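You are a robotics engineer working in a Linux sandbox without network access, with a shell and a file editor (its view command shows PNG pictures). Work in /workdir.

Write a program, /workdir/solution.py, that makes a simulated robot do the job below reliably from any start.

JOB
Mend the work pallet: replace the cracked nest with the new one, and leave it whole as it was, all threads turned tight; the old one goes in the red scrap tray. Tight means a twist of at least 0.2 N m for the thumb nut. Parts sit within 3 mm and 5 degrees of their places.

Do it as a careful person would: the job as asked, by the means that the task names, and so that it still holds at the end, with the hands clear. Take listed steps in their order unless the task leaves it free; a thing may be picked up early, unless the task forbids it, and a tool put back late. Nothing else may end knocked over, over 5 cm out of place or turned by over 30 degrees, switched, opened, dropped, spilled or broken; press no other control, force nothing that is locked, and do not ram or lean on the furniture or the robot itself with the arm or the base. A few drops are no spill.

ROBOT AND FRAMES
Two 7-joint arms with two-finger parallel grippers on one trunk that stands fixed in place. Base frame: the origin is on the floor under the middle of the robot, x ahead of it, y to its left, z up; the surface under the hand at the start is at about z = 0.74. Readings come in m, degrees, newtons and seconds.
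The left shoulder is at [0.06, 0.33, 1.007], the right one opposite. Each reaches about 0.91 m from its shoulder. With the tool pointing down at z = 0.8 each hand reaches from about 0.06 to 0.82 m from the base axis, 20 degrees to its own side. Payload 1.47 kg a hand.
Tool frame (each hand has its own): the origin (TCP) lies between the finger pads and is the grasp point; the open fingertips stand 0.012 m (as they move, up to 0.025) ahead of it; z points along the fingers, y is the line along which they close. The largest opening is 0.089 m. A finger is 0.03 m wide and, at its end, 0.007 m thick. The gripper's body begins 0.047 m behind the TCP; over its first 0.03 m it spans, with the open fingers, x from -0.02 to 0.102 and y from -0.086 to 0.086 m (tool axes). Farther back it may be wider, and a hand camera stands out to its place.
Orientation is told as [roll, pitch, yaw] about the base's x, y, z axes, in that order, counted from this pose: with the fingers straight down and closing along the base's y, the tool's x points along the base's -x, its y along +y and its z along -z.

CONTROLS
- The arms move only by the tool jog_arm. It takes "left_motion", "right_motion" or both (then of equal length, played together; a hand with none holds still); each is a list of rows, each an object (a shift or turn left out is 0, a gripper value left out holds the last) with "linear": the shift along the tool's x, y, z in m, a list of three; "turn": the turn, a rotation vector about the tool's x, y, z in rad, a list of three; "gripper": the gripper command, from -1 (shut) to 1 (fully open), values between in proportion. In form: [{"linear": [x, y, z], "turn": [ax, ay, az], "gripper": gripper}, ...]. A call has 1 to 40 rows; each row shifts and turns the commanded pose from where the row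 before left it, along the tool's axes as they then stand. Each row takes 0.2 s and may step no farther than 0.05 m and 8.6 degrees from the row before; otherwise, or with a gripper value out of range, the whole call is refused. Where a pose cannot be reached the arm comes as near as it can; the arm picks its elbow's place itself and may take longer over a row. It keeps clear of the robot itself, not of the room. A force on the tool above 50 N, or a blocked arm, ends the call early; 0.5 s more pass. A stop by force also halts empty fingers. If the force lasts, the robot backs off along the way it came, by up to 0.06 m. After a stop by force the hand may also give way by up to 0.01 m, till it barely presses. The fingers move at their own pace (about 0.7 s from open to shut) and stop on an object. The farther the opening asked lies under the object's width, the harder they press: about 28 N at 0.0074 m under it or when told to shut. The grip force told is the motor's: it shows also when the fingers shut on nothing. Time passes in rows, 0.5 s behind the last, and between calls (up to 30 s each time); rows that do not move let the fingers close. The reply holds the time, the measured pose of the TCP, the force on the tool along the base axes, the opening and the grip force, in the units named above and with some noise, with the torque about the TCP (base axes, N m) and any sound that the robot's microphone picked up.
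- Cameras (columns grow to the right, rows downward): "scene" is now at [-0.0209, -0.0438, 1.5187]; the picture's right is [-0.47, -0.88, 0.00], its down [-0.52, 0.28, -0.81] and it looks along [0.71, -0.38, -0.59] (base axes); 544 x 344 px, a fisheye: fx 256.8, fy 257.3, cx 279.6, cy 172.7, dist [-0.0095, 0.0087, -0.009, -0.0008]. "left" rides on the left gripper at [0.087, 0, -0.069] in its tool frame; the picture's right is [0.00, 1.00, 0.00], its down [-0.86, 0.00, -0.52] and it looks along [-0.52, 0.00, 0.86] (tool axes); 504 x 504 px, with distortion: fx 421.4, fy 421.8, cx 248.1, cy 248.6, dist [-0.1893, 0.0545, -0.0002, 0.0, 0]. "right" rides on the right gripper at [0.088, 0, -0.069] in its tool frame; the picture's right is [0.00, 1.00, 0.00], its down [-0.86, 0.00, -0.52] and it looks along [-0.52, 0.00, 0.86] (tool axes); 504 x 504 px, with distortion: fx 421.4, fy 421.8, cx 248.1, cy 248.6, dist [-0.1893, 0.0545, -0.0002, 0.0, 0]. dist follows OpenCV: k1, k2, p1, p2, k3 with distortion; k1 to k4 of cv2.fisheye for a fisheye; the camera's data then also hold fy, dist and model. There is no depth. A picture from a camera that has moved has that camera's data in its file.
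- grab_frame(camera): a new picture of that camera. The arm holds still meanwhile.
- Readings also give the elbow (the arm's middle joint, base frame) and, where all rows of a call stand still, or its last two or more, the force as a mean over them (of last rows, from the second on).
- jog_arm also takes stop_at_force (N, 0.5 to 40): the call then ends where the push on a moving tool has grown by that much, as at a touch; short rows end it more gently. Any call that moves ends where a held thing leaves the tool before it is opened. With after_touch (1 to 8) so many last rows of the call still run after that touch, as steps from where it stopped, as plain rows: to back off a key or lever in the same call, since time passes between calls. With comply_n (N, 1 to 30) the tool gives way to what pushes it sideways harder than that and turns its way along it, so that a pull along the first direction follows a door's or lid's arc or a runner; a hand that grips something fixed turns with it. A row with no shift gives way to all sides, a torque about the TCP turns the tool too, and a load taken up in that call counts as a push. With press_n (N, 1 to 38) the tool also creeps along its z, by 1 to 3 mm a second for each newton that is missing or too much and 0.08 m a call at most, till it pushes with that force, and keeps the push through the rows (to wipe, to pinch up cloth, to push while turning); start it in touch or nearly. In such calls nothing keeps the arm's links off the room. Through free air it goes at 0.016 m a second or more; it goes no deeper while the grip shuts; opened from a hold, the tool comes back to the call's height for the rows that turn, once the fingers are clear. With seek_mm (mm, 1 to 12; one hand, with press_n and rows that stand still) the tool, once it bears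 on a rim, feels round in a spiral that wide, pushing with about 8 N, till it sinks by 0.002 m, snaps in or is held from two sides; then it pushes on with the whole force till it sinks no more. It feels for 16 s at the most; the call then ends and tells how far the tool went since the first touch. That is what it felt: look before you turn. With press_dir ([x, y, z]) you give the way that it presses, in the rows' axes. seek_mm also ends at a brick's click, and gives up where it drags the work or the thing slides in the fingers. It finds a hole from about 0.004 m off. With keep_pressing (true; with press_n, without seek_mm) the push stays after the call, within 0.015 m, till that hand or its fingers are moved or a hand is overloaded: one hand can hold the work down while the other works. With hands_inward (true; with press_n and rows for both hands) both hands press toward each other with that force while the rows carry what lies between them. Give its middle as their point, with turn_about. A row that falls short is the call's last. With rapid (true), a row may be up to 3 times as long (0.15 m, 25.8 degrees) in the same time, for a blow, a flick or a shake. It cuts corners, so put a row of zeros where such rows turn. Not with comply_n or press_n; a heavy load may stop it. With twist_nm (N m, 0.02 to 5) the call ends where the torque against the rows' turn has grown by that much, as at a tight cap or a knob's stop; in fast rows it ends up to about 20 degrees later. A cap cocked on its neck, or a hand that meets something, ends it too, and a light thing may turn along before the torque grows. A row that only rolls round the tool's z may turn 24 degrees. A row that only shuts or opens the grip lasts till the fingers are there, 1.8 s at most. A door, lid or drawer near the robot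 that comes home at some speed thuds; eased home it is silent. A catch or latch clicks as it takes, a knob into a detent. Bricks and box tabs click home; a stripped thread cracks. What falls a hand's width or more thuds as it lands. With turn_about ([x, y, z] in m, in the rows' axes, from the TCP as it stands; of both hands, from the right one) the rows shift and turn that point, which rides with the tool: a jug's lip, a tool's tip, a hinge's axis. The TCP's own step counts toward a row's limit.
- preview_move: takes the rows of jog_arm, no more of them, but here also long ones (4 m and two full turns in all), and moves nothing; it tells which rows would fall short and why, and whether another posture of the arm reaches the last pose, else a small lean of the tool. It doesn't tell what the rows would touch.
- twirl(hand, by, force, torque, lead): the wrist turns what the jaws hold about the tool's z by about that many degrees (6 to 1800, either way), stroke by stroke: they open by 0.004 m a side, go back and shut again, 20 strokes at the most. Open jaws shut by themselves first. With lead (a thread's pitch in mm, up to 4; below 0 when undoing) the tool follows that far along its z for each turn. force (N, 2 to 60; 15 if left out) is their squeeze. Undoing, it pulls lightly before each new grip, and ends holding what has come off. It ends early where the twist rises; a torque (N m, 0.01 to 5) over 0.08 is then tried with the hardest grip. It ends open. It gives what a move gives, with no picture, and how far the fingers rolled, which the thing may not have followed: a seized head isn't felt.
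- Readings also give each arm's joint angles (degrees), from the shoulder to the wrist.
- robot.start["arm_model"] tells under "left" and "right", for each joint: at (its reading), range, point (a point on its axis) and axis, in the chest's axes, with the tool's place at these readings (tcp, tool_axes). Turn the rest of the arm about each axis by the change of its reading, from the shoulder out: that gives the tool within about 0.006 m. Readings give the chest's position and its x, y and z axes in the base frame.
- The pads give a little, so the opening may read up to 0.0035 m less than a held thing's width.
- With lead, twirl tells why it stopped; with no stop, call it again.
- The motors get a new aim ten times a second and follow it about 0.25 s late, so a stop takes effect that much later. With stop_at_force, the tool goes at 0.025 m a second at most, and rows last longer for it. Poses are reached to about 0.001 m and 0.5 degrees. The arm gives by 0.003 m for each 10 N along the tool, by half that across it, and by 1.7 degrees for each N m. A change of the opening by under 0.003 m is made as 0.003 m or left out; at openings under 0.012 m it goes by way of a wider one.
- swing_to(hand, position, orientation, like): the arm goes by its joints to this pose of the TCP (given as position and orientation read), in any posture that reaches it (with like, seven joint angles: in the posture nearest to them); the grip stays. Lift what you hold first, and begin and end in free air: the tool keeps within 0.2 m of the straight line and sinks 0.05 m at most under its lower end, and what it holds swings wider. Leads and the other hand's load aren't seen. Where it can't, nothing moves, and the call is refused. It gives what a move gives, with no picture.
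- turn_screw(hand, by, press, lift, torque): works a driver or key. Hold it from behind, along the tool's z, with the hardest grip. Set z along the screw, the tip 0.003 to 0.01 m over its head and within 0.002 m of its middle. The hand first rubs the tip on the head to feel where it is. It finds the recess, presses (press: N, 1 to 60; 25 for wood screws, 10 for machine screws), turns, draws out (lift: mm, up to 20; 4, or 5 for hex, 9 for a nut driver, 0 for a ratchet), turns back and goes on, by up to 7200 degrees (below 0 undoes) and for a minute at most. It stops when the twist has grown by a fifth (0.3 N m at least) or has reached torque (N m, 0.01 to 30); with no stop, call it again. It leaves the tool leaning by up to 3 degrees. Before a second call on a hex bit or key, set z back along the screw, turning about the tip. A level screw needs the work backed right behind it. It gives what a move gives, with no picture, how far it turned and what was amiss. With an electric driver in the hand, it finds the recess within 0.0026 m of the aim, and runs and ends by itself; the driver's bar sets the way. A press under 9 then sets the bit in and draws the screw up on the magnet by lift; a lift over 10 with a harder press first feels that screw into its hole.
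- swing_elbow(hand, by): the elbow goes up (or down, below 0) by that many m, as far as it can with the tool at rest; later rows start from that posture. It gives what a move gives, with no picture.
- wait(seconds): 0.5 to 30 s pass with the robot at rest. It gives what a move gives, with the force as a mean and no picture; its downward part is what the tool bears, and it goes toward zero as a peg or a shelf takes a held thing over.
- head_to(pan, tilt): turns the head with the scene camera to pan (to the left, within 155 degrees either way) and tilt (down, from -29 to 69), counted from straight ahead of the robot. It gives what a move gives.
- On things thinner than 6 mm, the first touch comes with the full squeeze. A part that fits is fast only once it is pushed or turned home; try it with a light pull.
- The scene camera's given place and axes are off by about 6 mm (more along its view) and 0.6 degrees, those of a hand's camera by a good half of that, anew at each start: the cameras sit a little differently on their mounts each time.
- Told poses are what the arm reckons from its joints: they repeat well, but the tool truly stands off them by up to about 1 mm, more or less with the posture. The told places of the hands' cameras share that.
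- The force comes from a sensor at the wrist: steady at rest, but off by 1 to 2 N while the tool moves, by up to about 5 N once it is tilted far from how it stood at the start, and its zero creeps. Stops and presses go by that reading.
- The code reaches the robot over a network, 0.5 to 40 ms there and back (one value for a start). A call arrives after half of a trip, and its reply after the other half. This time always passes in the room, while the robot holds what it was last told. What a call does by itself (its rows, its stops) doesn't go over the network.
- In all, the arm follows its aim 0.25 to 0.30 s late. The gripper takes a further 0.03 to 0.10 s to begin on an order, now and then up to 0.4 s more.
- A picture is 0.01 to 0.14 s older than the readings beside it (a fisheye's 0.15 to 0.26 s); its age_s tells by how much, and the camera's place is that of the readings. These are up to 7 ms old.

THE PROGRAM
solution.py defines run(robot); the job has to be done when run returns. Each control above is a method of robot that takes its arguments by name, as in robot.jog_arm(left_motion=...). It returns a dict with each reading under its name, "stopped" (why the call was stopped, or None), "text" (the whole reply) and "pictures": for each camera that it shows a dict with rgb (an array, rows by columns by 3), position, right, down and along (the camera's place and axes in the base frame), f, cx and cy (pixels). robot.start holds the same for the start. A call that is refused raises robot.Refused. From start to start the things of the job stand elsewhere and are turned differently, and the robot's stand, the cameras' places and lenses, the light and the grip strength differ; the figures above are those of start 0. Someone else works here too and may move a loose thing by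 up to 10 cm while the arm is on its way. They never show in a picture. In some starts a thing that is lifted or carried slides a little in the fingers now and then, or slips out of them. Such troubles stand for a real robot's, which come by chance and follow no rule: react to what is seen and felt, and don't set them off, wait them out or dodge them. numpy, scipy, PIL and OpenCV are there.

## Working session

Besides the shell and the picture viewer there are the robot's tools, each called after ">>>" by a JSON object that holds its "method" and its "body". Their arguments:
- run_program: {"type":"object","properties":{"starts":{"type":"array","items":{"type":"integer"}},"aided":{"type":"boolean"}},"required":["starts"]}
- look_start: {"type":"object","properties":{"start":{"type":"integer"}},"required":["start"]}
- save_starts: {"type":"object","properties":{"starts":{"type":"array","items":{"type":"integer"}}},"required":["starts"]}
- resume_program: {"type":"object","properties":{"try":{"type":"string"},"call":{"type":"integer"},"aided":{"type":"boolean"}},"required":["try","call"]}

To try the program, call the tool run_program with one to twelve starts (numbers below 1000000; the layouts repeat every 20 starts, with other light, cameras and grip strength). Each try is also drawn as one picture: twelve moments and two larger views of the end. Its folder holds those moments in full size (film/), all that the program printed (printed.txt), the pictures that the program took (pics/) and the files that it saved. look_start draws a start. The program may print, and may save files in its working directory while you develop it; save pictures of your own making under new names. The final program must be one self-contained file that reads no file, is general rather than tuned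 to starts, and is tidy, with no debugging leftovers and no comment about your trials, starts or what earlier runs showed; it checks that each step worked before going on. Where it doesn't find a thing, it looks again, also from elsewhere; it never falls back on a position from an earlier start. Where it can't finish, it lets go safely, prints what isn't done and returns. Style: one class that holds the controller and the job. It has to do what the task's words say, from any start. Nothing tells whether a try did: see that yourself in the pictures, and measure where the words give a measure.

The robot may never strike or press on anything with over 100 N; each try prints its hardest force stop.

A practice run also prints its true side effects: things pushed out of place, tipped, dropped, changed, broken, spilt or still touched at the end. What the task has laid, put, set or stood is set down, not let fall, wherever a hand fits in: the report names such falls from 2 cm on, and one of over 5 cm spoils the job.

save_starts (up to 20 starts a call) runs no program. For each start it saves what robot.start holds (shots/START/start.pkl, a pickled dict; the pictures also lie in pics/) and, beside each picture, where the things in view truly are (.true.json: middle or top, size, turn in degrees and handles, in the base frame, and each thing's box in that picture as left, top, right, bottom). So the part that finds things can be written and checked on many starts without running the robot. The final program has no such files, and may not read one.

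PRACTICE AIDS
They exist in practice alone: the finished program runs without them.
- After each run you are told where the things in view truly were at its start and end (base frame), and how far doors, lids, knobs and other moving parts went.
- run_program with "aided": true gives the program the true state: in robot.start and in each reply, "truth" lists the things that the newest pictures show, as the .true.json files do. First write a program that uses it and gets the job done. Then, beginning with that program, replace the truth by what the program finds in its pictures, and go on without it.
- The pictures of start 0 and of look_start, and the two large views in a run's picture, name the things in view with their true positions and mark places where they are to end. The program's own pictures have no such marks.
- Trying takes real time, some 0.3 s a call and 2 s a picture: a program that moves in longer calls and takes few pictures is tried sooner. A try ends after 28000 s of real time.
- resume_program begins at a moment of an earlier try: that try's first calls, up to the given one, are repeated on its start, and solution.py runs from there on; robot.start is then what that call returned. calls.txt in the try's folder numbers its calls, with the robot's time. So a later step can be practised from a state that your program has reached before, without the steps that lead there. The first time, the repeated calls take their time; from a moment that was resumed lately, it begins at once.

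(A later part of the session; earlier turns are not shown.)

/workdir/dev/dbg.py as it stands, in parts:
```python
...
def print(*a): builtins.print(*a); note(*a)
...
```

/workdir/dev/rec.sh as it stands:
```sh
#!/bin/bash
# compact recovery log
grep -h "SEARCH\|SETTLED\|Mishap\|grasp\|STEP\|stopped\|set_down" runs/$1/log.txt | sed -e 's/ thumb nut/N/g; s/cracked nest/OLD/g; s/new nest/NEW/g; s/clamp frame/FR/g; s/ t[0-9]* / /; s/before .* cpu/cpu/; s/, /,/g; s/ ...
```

>>> {"method": "run_program", "body": {"starts": [214,222,85,86,89,90,92,93,95,96], "aided": true}}

```text
start 214: the program ran to its end; ended at 837 s after 517 calls; force stops 0; side effects: none; picture: runs/034_start214/film.png
truly, at the start (base frame, m): number four pallet middle [0.358, -0.014, 0.763], turned -68.0 degrees; new nest middle [0.403, 0.157, 0.755], turned 101.0 degrees; clamp frame middle [0.358, -0.014, 0.77], turned -68.0 degrees; thumb nut middle [0.337, 0.036, 0.787], turned -68.0 degrees; thumb nut middle [0.378, -0.064, 0.787], turned -68.0 degrees; cracked nest middle [0.358, -0.014, 0.775], turned -68.0 degrees; red scrap tray top [0.46, -0.28, 0.744], turned -90.0 degrees; red scrap tray middle [0.46, -0.28, 0.755], turned -90.0 degrees; pallet leaflet middle [0.711, -0.057, 0.873], turned -82.0 degrees
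truly, at the end (base frame, m): number four pallet middle [0.377, -0.004, 0.763], turned -64.0 degrees; new nest middle [0.377, -0.004, 0.775], turned 116.0 degrees; clamp frame middle [0.378, -0.003, 0.77], turned -64.0 degrees; thumb nut middle [0.354, 0.045, 0.787], turned -166.0 degrees; thumb nut middle [0.401, -0.052, 0.787], turned 79.0 degrees; cracked nest middle [0.461, -0.28, 0.759], turned -68.0 degrees; red scrap tray top [0.46, -0.28, 0.744], turned -90.0 degrees; red scrap tray middle [0.46, -0.28, 0.755], turned -90.0 degrees
The first thumb nut is tight at 0.28 N m.
Mishap: the second thumb nut was dropped.
The second thumb nut is tight at 0.30 N m.
The pallet is mended.

start 222: the program ran to its end; ended at 933 s after 554 calls; force stops 0; side effects: none; picture: runs/034_start222/film.png
truly, at the start (base frame, m): number four pallet middle [0.455, 0.112, 0.763], turned -99.0 degrees; new nest middle [0.317, 0.356, 0.755], turned -54.0 degrees; clamp frame middle [0.455, 0.112, 0.77], turned -99.0 degrees; thumb nut middle [0.463, 0.166, 0.787], turned -99.0 degrees; thumb nut middle [0.446, 0.059, 0.787], turned -99.0 degrees; cracked nest middle [0.455, 0.112, 0.775], turned -99.0 degrees; red scrap tray top [0.46, -0.18, 0.744], turned -90.0 degrees; red scrap tray middle [0.46, -0.18, 0.755], turned -90.0 degrees; pallet leaflet middle [0.685, -0.058, 0.873], turned -80.0 degrees
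truly, at the end (base frame, m): number four pallet middle [0.475, 0.109, 0.763], turned -97.0 degrees; new nest middle [0.475, 0.109, 0.775], turned 83.0 degrees; clamp frame middle [0.476, 0.109, 0.77], turned -97.0 degrees; thumb nut middle [0.481, 0.163, 0.787], turned -81.0 degrees; thumb nut middle [0.469, 0.055, 0.787], turned -110.0 degrees; cracked nest middle [0.462, -0.178, 0.759], turned -69.0 degrees; red scrap tray top [0.46, -0.18, 0.744], turned -90.0 degrees
Mishap: the new nest was dropped.
The first thumb nut is tight at 0.31 N m.
The second thumb nut is tight at 0.33 N m.
The pallet is mended.

start 85: the program ran to its end; ended at 683 s after 376 calls; force stops 0; side effects: none; picture: runs/034_start85/film.png
truly, at the start (base frame, m): number four pallet middle [0.488, 0.022, 0.763], turned -112.0 degrees; new nest middle [0.536, 0.227, 0.755], turned 24.0 degrees; clamp frame middle [0.488, 0.022, 0.77], turned -112.0 degrees; thumb nut middle [0.508, 0.072, 0.787], turned -112.0 degrees; thumb nut middle [0.468, -0.028, 0.787], turned -112.0 degrees; cracked nest middle [0.488, 0.022, 0.775], turned -112.0 degrees; red scrap tray top [0.56, -0.18, 0.744], turned -90.0 degrees; red scrap tray middle [0.56, -0.18, 0.755], turned -90.0 degrees; pallet leaflet middle [0.794, -0.023, 0.873], turned -105.0 degrees
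truly, at the end (base frame, m): number four pallet middle [0.49, 0.024, 0.763], turned -111.0 degrees; new nest middle [0.536, 0.227, 0.755], turned 24.0 degrees; clamp frame middle [0.462, 0.105, 0.759], turned -133.0 degrees; thumb nut middle [0.361, 0.01, 0.752], turned -88.0 degrees; thumb nut middle [0.406, 0.127, 0.752], turned -5.0 degrees; cracked nest middle [0.49, 0.023, 0.775], turned -111.0 degrees; red scrap tray top [0.56, -0.18, 0.744], turned -90.0 degrees
Mishap: the first thumb nut was dropped.
Mishap: the first thumb nut is not seen between the fingers.
Mishap: the second thumb nut was dropped (feel).
Mishap: the clamp frame slipped out of the fingers.
Mishap: the fingers met something on the way to the clamp frame.
Mishap: the fingers met something on the way to the clamp frame.
Mishap: the fingers met something on the way to the clamp frame.
Not done: put the cracked nest in the scrap tray; fit the new nest; fit the clamp frame; screw the first thumb nut tight; screw the second thumb nut tight; check the pallet.

start 86: the program ran to its end; ended at 1134 s after 652 calls; force stops 0; side effects: none; picture: runs/034_start86/film.png
truly, at the start (base frame, m): number four pallet middle [0.357, 0.031, 0.763], turned -100.0 degrees; new nest middle [0.508, 0.116, 0.755], turned 143.0 degrees; clamp frame middle [0.357, 0.031, 0.77], turned -100.0 degrees; thumb nut middle [0.367, 0.084, 0.787], turned -100.0 degrees; thumb nut middle [0.348, -0.022, 0.787], turned -100.0 degrees; cracked nest middle [0.357, 0.031, 0.775], turned -100.0 degrees; red scrap tray top [0.46, -0.23, 0.744], turned -90.0 degrees; red scrap tray middle [0.46, -0.23, 0.755], turned -90.0 degrees; pallet leaflet middle [0.714, 0.098, 0.873], turned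 -95.0 degrees
truly, at the end (base frame, m): number four pallet middle [0.362, 0.036, 0.763], turned -100.0 degrees; new nest middle [0.363, 0.035, 0.775], turned 80.0 degrees; clamp frame middle [0.363, 0.036, 0.77], turned -100.0 degrees; thumb nut middle [0.371, 0.089, 0.787], turned 44.0 degrees; thumb nut middle [0.354, -0.017, 0.787], turned -143.0 degrees; cracked nest middle [0.463, -0.23, 0.759], turned -70.0 degrees; red scrap tray top [0.46, -0.23, 0.744], turned -90.0 degrees
Mishap: the second thumb nut slipped out of the fingers.
Mishap: the clamp frame was dropped (feel).
Mishap: the clamp frame was dropped (feel).
Mishap: the clamp frame was not found.
The first thumb nut is tight at 0.33 N m.
The second thumb nut is tight at 0.32 N m.
The pallet is mended.

start 89: the program ran to its end; ended at 856 s after 504 calls; force stops 0; side effects: none; picture: runs/034_start89/film.png
truly, at the start (base frame, m): number four pallet middle [0.37, -0.023, 0.763], turned -103.0 degrees; new nest middle [0.505, 0.018, 0.755], turned 3.0 degrees; clamp frame middle [0.37, -0.023, 0.77], turned -103.0 degrees; thumb nut middle [0.381, 0.03, 0.787], turned -103.0 degrees; thumb nut middle [0.358, -0.076, 0.787], turned -103.0 degrees; cracked nest middle [0.37, -0.023, 0.775], turned -103.0 degrees; red scrap tray top [0.46, -0.28, 0.744], turned -90.0 degrees; pallet leaflet middle [0.676, 0.083, 0.873], turned -94.0 degrees; red scrap tray middle [0.46, -0.28, 0.755], turned -90.0 degrees
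truly, at the end (base frame, m): number four pallet middle [0.36, -0.011, 0.763], turned -98.0 degrees; new nest middle [0.361, -0.012, 0.775], turned -98.0 degrees; clamp frame middle [0.361, -0.011, 0.77], turned -98.0 degrees; thumb nut middle [0.368, 0.042, 0.787], turned 162.0 degrees; thumb nut middle [0.353, -0.065, 0.787], turned -60.0 degrees; cracked nest middle [0.46, -0.279, 0.759], turned -102.0 degrees; red scrap tray top [0.46, -0.28, 0.744], turned -90.0 degrees; red scrap tray middle [0.46, -0.28, 0.755], turned -90.0 degrees
Mishap: the first thumb nut was dropped (feel).
The first thumb nut is tight at 0.30 N m.
The second thumb nut is tight at 0.33 N m.
The pallet is mended.

start 90: the program ran to its end; ended at 995 s after 573 calls; force stops 0; side effects: none; picture: runs/034_start90/film.png
truly, at the start (base frame, m): number four pallet middle [0.572, -0.042, 0.763], turned -95.0 degrees; new nest middle [0.498, 0.248, 0.755], turned 144.0 degrees; clamp frame middle [0.572, -0.042, 0.77], turned -95.0 degrees; thumb nut middle [0.577, 0.012, 0.787], turned -95.0 degrees; thumb nut middle [0.567, -0.096, 0.787], turned -95.0 degrees; cracked nest middle [0.572, -0.042, 0.775], turned -95.0 degrees; red scrap tray top [0.56, -0.23, 0.744], turned -90.0 degrees; red scrap tray middle [0.56, -0.23, 0.755], turned -90.0 degrees
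truly, at the end (base frame, m): number four pallet middle [0.582, -0.05, 0.763], turned -102.0 degrees; new nest middle [0.582, -0.051, 0.775], turned 78.0 degrees; clamp frame middle [0.581, -0.051, 0.77], turned -103.0 degrees; thumb nut middle [0.594, 0.002, 0.787], turned -132.0 degrees; thumb nut middle [0.57, -0.103, 0.787], turned 38.0 degrees; cracked nest middle [0.56, -0.231, 0.759], turned -95.0 degrees; red scrap tray top [0.56, -0.23, 0.744], turned -90.0 degrees
Mishap: the clamp frame was dropped (feel).
The first thumb nut is tight at 0.30 N m.
Mishap: the fingers did not close squarely on the second thumb nut.
Mishap: the second thumb nut was dropped.
The second thumb nut is tight at 0.32 N m.
The pallet is mended.

start 92: the program ran to its end; ended at 995 s after 587 calls; force stops 0; side effects: none; picture: runs/034_start92/film.png
truly, at the start (base frame, m): number four pallet middle [0.463, 0.13, 0.763], turned -76.0 degrees; new nest middle [0.44, -0.02, 0.755], turned -58.0 degrees; clamp frame middle [0.463, 0.13, 0.77], turned -76.0 degrees; thumb nut middle [0.45, 0.183, 0.787], turned -76.0 degrees; thumb nut middle [0.475, 0.078, 0.787], turned -76.0 degrees; cracked nest middle [0.463, 0.13, 0.775], turned -76.0 degrees; red scrap tray top [0.499, -0.173, 0.744], turned 85.0 degrees; red scrap tray middle [0.499, -0.173, 0.755], turned 85.0 degrees; pallet leaflet middle [0.771, -0.018, 0.873], turned -97.0 degrees
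truly, at the end (base frame, m): number four pallet middle [0.464, 0.125, 0.763], turned -74.0 degrees; new nest middle [0.464, 0.125, 0.775], turned -74.0 degrees; clamp frame middle [0.465, 0.124, 0.77], turned -74.0 degrees; thumb nut middle [0.449, 0.176, 0.787], turned 71.0 degrees; thumb nut middle [0.479, 0.073, 0.787], turned -50.0 degrees; cracked nest middle [0.501, -0.174, 0.759], turned -76.0 degrees; red scrap tray top [0.499, -0.173, 0.744], turned 85.0 degrees
Mishap: the second thumb nut was dropped.
Mishap: the second thumb nut was not found.
Mishap: the second thumb nut was dropped.
The first thumb nut is tight at 0.31 N m.
The second thumb nut is tight at 0.32 N m.
The pallet is mended.

start 93: the program ran to its end; ended at 946 s after 562 calls; force stops 0; side effects: none; picture: runs/034_start93/film.png
truly, at the start (base frame, m): number four pallet middle [0.414, 0.027, 0.763], turned -102.0 degrees; new nest middle [0.434, 0.225, 0.755], turned 109.0 degrees; clamp frame middle [0.414, 0.027, 0.77], turned -102.0 degrees; thumb nut middle [0.425, 0.08, 0.787], turned -102.0 degrees; thumb nut middle [0.402, -0.025, 0.787], turned -102.0 degrees; cracked nest middle [0.414, 0.027, 0.775], turned -102.0 degrees; red scrap tray top [0.51, -0.18, 0.744], turned -90.0 degrees; red scrap tray middle [0.51, -0.18, 0.755], turned -90.0 degrees; pallet leaflet middle [0.721, 0.114, 0.873], turned -101.0 degrees
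truly, at the end (base frame, m): number four pallet middle [0.43, 0.02, 0.763], turned -101.0 degrees; new nest middle [0.43, 0.02, 0.775], turned 79.0 degrees; clamp frame middle [0.43, 0.02, 0.77], turned -100.0 degrees; thumb nut middle [0.44, 0.073, 0.787], turned 154.0 degrees; thumb nut middle [0.42, -0.033, 0.787], turned -160.0 degrees; cracked nest middle [0.512, -0.179, 0.759], turned -73.0 degrees; red scrap tray top [0.51, -0.18, 0.744], turned -90.0 degrees
Mishap: the second thumb nut was dropped.
Mishap: the clamp frame was dropped.
The first thumb nut is tight at 0.29 N m.
The second thumb nut is tight at 0.31 N m.
The pallet is mended.

start 95: the program ran to its end; ended at 1310 s after 797 calls; force stops 0; side effects: none; picture: runs/034_start95/film.png
truly, at the start (base frame, m): number four pallet middle [0.433, -0.006, 0.763], turned -133.0 degrees; new nest middle [0.349, 0.223, 0.755], turned -100.0 degrees; clamp frame middle [0.433, -0.006, 0.77], turned -133.0 degrees; thumb nut middle [0.469, 0.034, 0.787], turned -133.0 degrees; thumb nut middle [0.396, -0.046, 0.787], turned -133.0 degrees; cracked nest middle [0.433, -0.006, 0.775], turned -133.0 degrees; red scrap tray top [0.46, -0.23, 0.744], turned -90.0 degrees; red scrap tray middle [0.46, -0.23, 0.755], turned -90.0 degrees; pallet leaflet middle [0.703, 0.127, 0.873], turned -76.0 degrees
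truly, at the end (base frame, m): number four pallet middle [0.449, 0.018, 0.763], turned -122.0 degrees; new nest middle [0.449, 0.018, 0.775], turned -122.0 degrees; clamp frame middle [0.449, 0.019, 0.77], turned -122.0 degrees; thumb nut middle [0.478, 0.064, 0.787], turned 14.0 degrees; thumb nut middle [0.42, -0.028, 0.787], turned 46.0 degrees; cracked nest middle [0.462, -0.229, 0.759], turned -72.0 degrees; red scrap tray top [0.46, -0.23, 0.744], turned -90.0 degrees
Mishap: the cracked nest slipped out of the fingers.
Mishap: the cracked nest was dropped.
Mishap: the clamp frame slipped out of the fingers.
Mishap: the first thumb nut does not go on to its seat.
Mishap: the first thumb nut does not go on to its seat.
The first thumb nut is tight at 0.31 N m.
The second thumb nut is tight at 0.30 N m.
The pallet is mended.

start 96: the program ran to its end; ended at 775 s after 449 calls; force stops 0; side effects: none; picture: runs/034_start96/film.png
truly, at the start (base frame, m): number four pallet middle [0.335, 0.12, 0.763], turned -104.0 degrees; new nest middle [0.459, 0.072, 0.755], turned -176.0 degrees; clamp frame middle [0.335, 0.12, 0.77], turned -104.0 degrees; thumb nut middle [0.349, 0.172, 0.787], turned -104.0 degrees; thumb nut middle [0.322, 0.067, 0.787], turned -104.0 degrees; cracked nest middle [0.335, 0.12, 0.775], turned -104.0 degrees; red scrap tray top [0.46, -0.13, 0.744], turned -90.0 degrees; red scrap tray middle [0.46, -0.13, 0.755], turned -90.0 degrees; pallet leaflet middle [0.698, 0.062, 0.873], turned -94.0 degrees
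truly, at the end (base frame, m): number four pallet middle [0.348, 0.111, 0.763], turned -94.0 degrees; new nest middle [0.348, 0.11, 0.775], turned -94.0 degrees; clamp frame middle [0.348, 0.11, 0.77], turned -94.0 degrees; thumb nut middle [0.352, 0.165, 0.787], turned -46.0 degrees; thumb nut middle [0.344, 0.057, 0.787], turned 50.0 degrees; cracked nest middle [0.461, -0.13, 0.759], turned -133.0 degrees; red scrap tray top [0.46, -0.13, 0.744], turned -90.0 degrees; module tray middle [0.515, -0.735, 0.746], turned -90.0 degrees
Mishap: the second thumb nut was dropped.
The first thumb nut is tight at 0.30 N m.
The second thumb nut is tight at 0.31 N m.
The pallet is mended.
```

```bash
cd /workdir; grep -h "jog 18\|twist " runs/034_start{214,222,85}/log.txt | cut -c1-170; grep -h "twist " runs/034*/log.txt | awk '{print $4, NF-8}' | tr '\n' ';'; grep "MOVED" runs/034*/log.txt | python3 -c "
import sys,re
for l in sys.stdin:
    v=[float(x) for x in re.search(r'\[(.*?)\]',l).group(1).split()]
    if max(map(abs,v[:2]))>4 or 'number' not in l: print(l.strip()[5:130])"
```

```text
#316 t543   jog 18 [0.11, 4] False [0.3819, -0.0638, 0.8182] -115.7 F [-2.9, -1.3, 3.2] Mz 0.03 w 0.0275
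#319 t551   jog 18 [0.11, 4] False [0.3824, -0.0636, 0.8174] -115.4 F [-1.7, -1.5, 4.9] Mz 0.03 w 0.0275
#322 t561   jog 18 [0.11, 4] False [0.3821, -0.0639, 0.818] -115.3 F [-2.1, -1.6, 5.0] Mz 0.11 w 0.0279
#325 t566   jog 18 [0.11, 4] True [0.3829, -0.063, 0.8184] -2.6 F [1.7, -0.4, -0.1] Mz -0.04 w 0.0272
#353 t592 twist 0.26 [3, 10, 10, 12, 13, 15, 17, 18, 24, 22, 29, 27, 25, 25, 21, 18, 21] sunk 1.5 grip 27.8
#382 t620 twist 0.28 [3, 16, 16, 14, 10, 8, 3, 6, 19, 23, 30, 25, 32, 28, 16, 26, 21] sunk 4.1 grip 27.5
#467 t770   jog 18 [0.11, 4] False [0.3504, 0.0416, 0.8176] -103.4 F [-1.0, -2.0, 4.3] Mz 0.02 w 0.0272
#470 t779   jog 18 [0.11, 4] False [0.3508, 0.041, 0.818] -103.1 F [-1.3, -2.0, 4.6] Mz 0.04 w 0.0272
#473 t788   jog 18 [0.11, 4] False [0.3506, 0.0408, 0.8185] -103.0 F [-1.1, -2.2, 4.5] Mz 0.02 w 0.0272
#476 t797   jog 18 [0.11, 4] True [0.3512, 0.0411, 0.8184] -102.3 F [-0.3, -0.5, 0.1] Mz -0.09 w 0.0269
#508 t825 twist 0.297 [-2, 3, 8, 8, 12, 11, 17, 21, 17, 23, 28, 26, 28, 28, 32, 29, 27, 28, 22, 22, 18] sunk 3.5 grip 27.5
#403 t696   jog 18 [0.11, 4] False [0.4548, 0.0579, 0.8193] 0.5 F [-1.2, 1.3, 5.3] Mz 0.01 w 0.0281
#406 t705   jog 18 [0.11, 4] False [0.4555, 0.0578, 0.8191] 0.4 F [0.8, -1.3, 3.7] Mz 0.0 w 0.0281
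#409 t713   jog 18 [0.11, 4] False [0.456, 0.0582, 0.8194] 0.5 F [0.1, -2.2, 2.8] Mz 0.06 w 0.0281
#412 t719   jog 18 [0.11, 4] True [0.455, 0.0582, 0.8199] 116.1 F [0.8, -0.8, 0.8] Mz -0.09 w 0.0281
#444 t750 twist 0.307 [-5, 4, 10, 7, 8, 11, 11, 16, 18, 25, 25, 27, 30, 25, 19, 28, 30, 25, 24, 20, 12] sunk 2.5 grip 28.2
#508 t872   jog 18 [0.11, 4] False [0.4784, 0.1628, 0.8197] 13.0 F [-1.0, 0.6, 3.4] Mz 0.01 w 0.0274
#511 t880   jog 18 [0.11, 4] False [0.4785, 0.1627, 0.8196] 13.3 F [-2.5, 0.8, 4.3] Mz 0.01 w 0.027
#514 t889   jog 18 [0.11, 4] False [0.4794, 0.1622, 0.8193] 13.1 F [-0.7, 0.5, 3.5] Mz 0.06 w 0.0274
#517 t895   jog 18 [0.11, 4] True [0.4788, 0.1623, 0.8193] 129.9 F [0.1, -0.4, 0.8] Mz -0.13 w 0.0274
#545 t922 twist 0.33 [-3, 10, 7, 7, 4, 0, 10, 2, 11, 16, 17, 21, 22, 22, 29, 29, 35] sunk 2.3 grip 26.6
0.26 17;0.28 17;0.297 21;0.307 21;0.33 17;0.327 16;0.323 13;0.303 23;0.327 14;0.297 21;0.257 14;0.317 9;0.31 13;0.323 12;0.29 15;0.31 16;0.307 18;0.303 21;0.297 18;0.31 15;034_start214/log.txt:  #422 MOVED number four pallet [8. 4. 8.] 11 ['press_n']
034_start222/log.txt:  #461 MOVED number four pallet [ 6. -2.  6.] 11 ['press_n']
034_start89/log.txt:  #309 MOVED number four pallet [-7.  4.  7.] 11 ['press_n']
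034_start92/log.txt:  #502 MOVED number four pallet [ 5. -1.  5.] 11 ['press_n']
034_start93/log.txt:  #471 MOVED number four pallet [ 6. -5.  5.] 11 ['press_n']
034_start95/log.txt:  #327 MOVED number four pallet [3. 6. 0.] 18 []
034_start95/log.txt:  #575 MOVED number four pallet [0. 5. 2.] 11 ['press_n']
034_start95/log.txt:  #702 MOVED number four pallet [ 9. -1. 10.] 11 ['press_n']
034_start96/log.txt:  #361 MOVED number four pallet [10. -3.  9.] 11 ['press_n']
```

```bash
cd /workdir; ls dev; wc -l dev/p*.py; cat dev/build.sh; dev/rec.sh 034_start85 | tail -60
```

```text
base.py
build.sh
dbg.py
e1.py
e2.py
e3.py
e4.py
e5.py
e6.py
e7.py
ed.py
f1.py
f2.py
final_026.py
final_032.py
joints.py
layouts.pkl
lint.py
meas.py
mont.py
off.py
old1
old2
p0_head.py
p1_geom.py
p2_fit.py
p3_find.py
p4_move.py
p5_job.py
rec.sh
sol.py
summ.py
t1.py
t2.py
t3.py
t4.py
t5.py
t6.py
t7.py
t8.py
t9.py
v8.py
vv.py
x_undo.py
  101 dev/p0_head.py
  145 dev/p1_geom.py
  191 dev/p2_fit.py
  378 dev/p3_find.py
  222 dev/p4_move.py
  582 dev/p5_job.py
 1619 total
#!/bin/bash
# build.sh [final|debug|resume RUN STEP]   env DROPS=n DROP=p
cd /workdir
cat dev/p0_head.py dev/p1_geom.py dev/p2_fit.py dev/p3_find.py dev/p4_move.py dev/p5_job.py > dev/sol.py
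cp dev/sol.py solution.py
[ "$1" = final ] || cat dev/dbg.py >> solution.py
[ -z "$DROPS" ] || echo "Debug.drops=$DROPS; DROP=${DROP:-0.5}; MISHAPS=$((DROPS+5))" >> solution.py
if [ "$1" = resume ]; then python3 - >> solution.py <<P
import pickle,re
st=pickle.load(open('runs/$2/step$3.pkl','rb')); st.pop('drops',None)
s=pickle.load(open('shots/%d/start.pkl'%(int('$2'.split('start')[1])%20),'rb')); s.pop('pictures'); st['_start']=s
call=re.search(r'#(\d+) t\d+ === STEP $3 ',open('runs/$2/log.txt').read()).group(1)
print('CALL=%s; RESUME=%r'%(call,pickle.dumps(st)))
import sys; print('resume at call',call,file=sys.stderr)
P
fi
python3 -m py_compile solution.py
#0 === STEP 0 survey () cpu 0.3
#23 === STEP 1 take_off ('firstN',) cpu 1.8
Mishap: the firstN was dropped.
#102 SEARCH 'firstN' [98,100,102] [0.4404,0.0058,0.7651] cpu 0.9
#102 SETTLED firstN False  [0.36,0.52,0.64,0.71,0.65,0.71,0.64,0.7,0.65,0.71,0.58,0.85] [407,16,753] lean 180 [([0.508,0.074],0.775,-111,0),([0.406,0.015],0.74,-178,180)]
#102   grasp [163.   0.   0.] 0.028 crowd 26 strain 30 [0,0,3.5][0,0,90]
#102   grasp [163.   0.   0.] 0.028 crowd 26 strain 30 [0,0,3.5][0,0,90]
#105   grasp [163.   0.   0.] 0.028 crowd 26 strain 24 [-0,-0,3.5][0,0,90]
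Mishap: the firstN is not seen between the fingers.
#124 SEARCH 'firstN' [120,122,124] [0.407,0.0156,0.7651] cpu 0.8
#124 SETTLED firstN False  [0.43,0.46,0.74,0.76,0.74,0.76,0.73,0.76,0.74,0.76,0.86,0.86] [408,17,753] lean 177 [([0.508,0.074],0.775,-111,0),([0.407,0.016],0.74,-178,180)
#124   grasp [-23.   0.  -3.] 0.028 crowd 31 strain 45 [-0.5,0,3.5][-1.3,0.7,-60]
#124   grasp [-23.   0.  -3.] 0.028 crowd 31 strain 45 [-0.5,0,3.5][-1.3,0.7,-60]
#127   grasp [-23.   0.  -3.] 0.028 crowd 31 strain 31 [-0.5,0,3.5][-1.3,0.7,-60]
#138   set_down True [ 69. -22.   0.] [38.3,17.5,9.2,130.4,-31.3,47,-39.3]
#149 SEARCH 'firstN' [145,147,149] [0.3813,0.0676,0.7651] cpu 0.9
#149 SETTLED firstN False  [0.4,0.4,0.76,0.78,0.76,0.78,0.71,0.78,0.39,0.5,0.86,0.84] [383,76,753] lean 176 [([0.508,0.074],0.775,-111,0),([0.382,0.075],0.74,-86,180)]
#149   grasp [ 26. -20.   0.] 0.028 crowd 38 strain 23 [1.8,0,5][0,23.7,0]
#149   grasp [ 26. -20.   0.] 0.028 crowd 38 strain 23 [1.8,0,5][0,23.7,0]
#152   grasp [ 26. -20.   0.] 0.028 crowd 38 strain 15 [1.8,0,5][0,23.7,0]
#162   set_down False [218.  58.  -0.] [55.2,57.3,20,106.2,107.5,-78.9,-13.6]
#166   set_down True [69. 58.  0.] [14.9,57.6,-20.9,106.4,-109.5,-80.1,11.8]
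#177 SEARCH 'firstN' [173,175,177] [0.4049,0.1267,0.7651] cpu 0.9
#177 SETTLED firstN False  [0.34,0.47,0.42,0.5,0.42,0.5,0.82,0.87,0.81,0.89,0.39,0.48] [401,120,754] lean 90 [([0.508,0.074],0.775,-111,0),([0.401,0.119],0.736,-26,90)]
#177   grasp [ 64. -20.   0.] 0.028 crowd 21 strain 16 [-17,0,25][180,70.4,180]
#177   grasp [ 64. -20.   0.] 0.028 crowd 21 strain 16 [-17,0,25][180,70.4,180]
#180   grasp [ 64. -20.   0.] 0.028 crowd 21 strain 11 [-17,0,25][180,70.4,180]
#191   set_down True [68. 58. -0.] [-18.1,28.9,21.6,130.9,52.9,59.6,-152.1]
#202 SEARCH 'firstN' [198,200,202] [0.4054,0.1277,0.7651] cpu 0.9
#202 SETTLED firstN True  [0.82,0.83,0.82,0.84,0.82,0.84,0.83,0.84,0.82,0.83,0.48,0.56] [407,128,752] lean 2 [([0.508,0.074],0.775,-111,0),([0.406,0.127],0.74,-5,0)]
#202 === STEP 2 take_off ('secondN',) cpu 16.9
Mishap: the secondN was dropped (feel).
#282 SEARCH 'secondN' [278,280,282] [0.5103,0.0753,0.7651] cpu 0.9
#282 SETTLED secondN True mounted [0.42,0.52,0.82,0.88,0.88,0.88,0.36,0.45,0.41,0.47,0.47,0.49] [510,74,794] lean 1 [([0.509,0.074],0.781,-58,0),([0.406,0.127],0.74,-5,0)
#282 === STEP 3 take_off ('secondN',) cpu 19.2
#299   set_down True [39.  1. -0.] [35.4,14.1,10.6,135.4,-3.3,30.7,-92.1]
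#302 === STEP 4 take_off ('FR',) cpu 19.7
  #312 jog_arm stopped in row 9 (left hand): the held thing left the tool
Mishap: the FR slipped out of the fingers.
#328 SEARCH 'FR' [324,326,328] [0.4591,0.1332,0.7651] cpu 2.3
#328 SETTLED FR False  [0.44,0.46,0,0,0.35,0.39,0.87,0.88,0.87,0.88,0.87,0.88,0.86,0.88,0.28,0.34,0.32,0.35,0.35,0.36,0.38,0.43] [463,106,759] lean 34 [([0.462,0.105],0.7
#328   grasp [ 29.  24. -38.] 0.052000000000000005 crowd 703 strain 86 [-3.9,0,23.2][-180,30.4,-180]
#331   grasp [ 29.  24. -38.] 0.052000000000000005 crowd 706 strain 78 [-3.9,0,23.2][180,30.4,180]
Mishap: the fingers met something on the way to the FR.
#348 SEARCH 'FR' [344,346,348] [0.4626,0.1051,0.7651] cpu 2.4
#348 SETTLED FR False  [0.28,0.29,0.36,0.46,0.92,0.92,0.92,0.92,0.92,0.92,0.92,0.92,0.92,0.92,0.36,0.37,0.32,0.38,0.33,0.42,0.28,0.3] [462,105,759] lean 34 [([0.462,0.105
#348   grasp [ 41.   8. -34.] 0.052000000000000005 crowd 660 strain 158 [7.7,-0,24.1][-180,10.1,-180]
#351   grasp [ 42.   8. -34.] 0.052000000000000005 crowd 666 strain 152 [7.7,-0,24.1][-180,10.1,-180]
Mishap: the fingers met something on the way to the FR.
#368 SEARCH 'FR' [364,366,368] [0.4624,0.1049,0.7651] cpu 2.6
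#368 SETTLED FR False  [0.31,0.28,0.35,0.46,0.92,0.93,0.92,0.93,0.92,0.93,0.91,0.93,0.92,0.93,0.34,0.32,0.34,0.39,0.29,0.31,0.33,0.41] [463,105,760] lean 34 [([0.462,0.10
#368   grasp [221.  -8.  35.] 0.052000000000000005 crowd 662 strain 190 [-7.7,0,24.1][180,10.1,0]
#371   grasp [221.  -8.  35.] 0.052000000000000005 crowd 653 strain 178 [-7.7,-0,24.1][180,10.1,-0]
Mishap: the fingers met something on the way to the FR.
```

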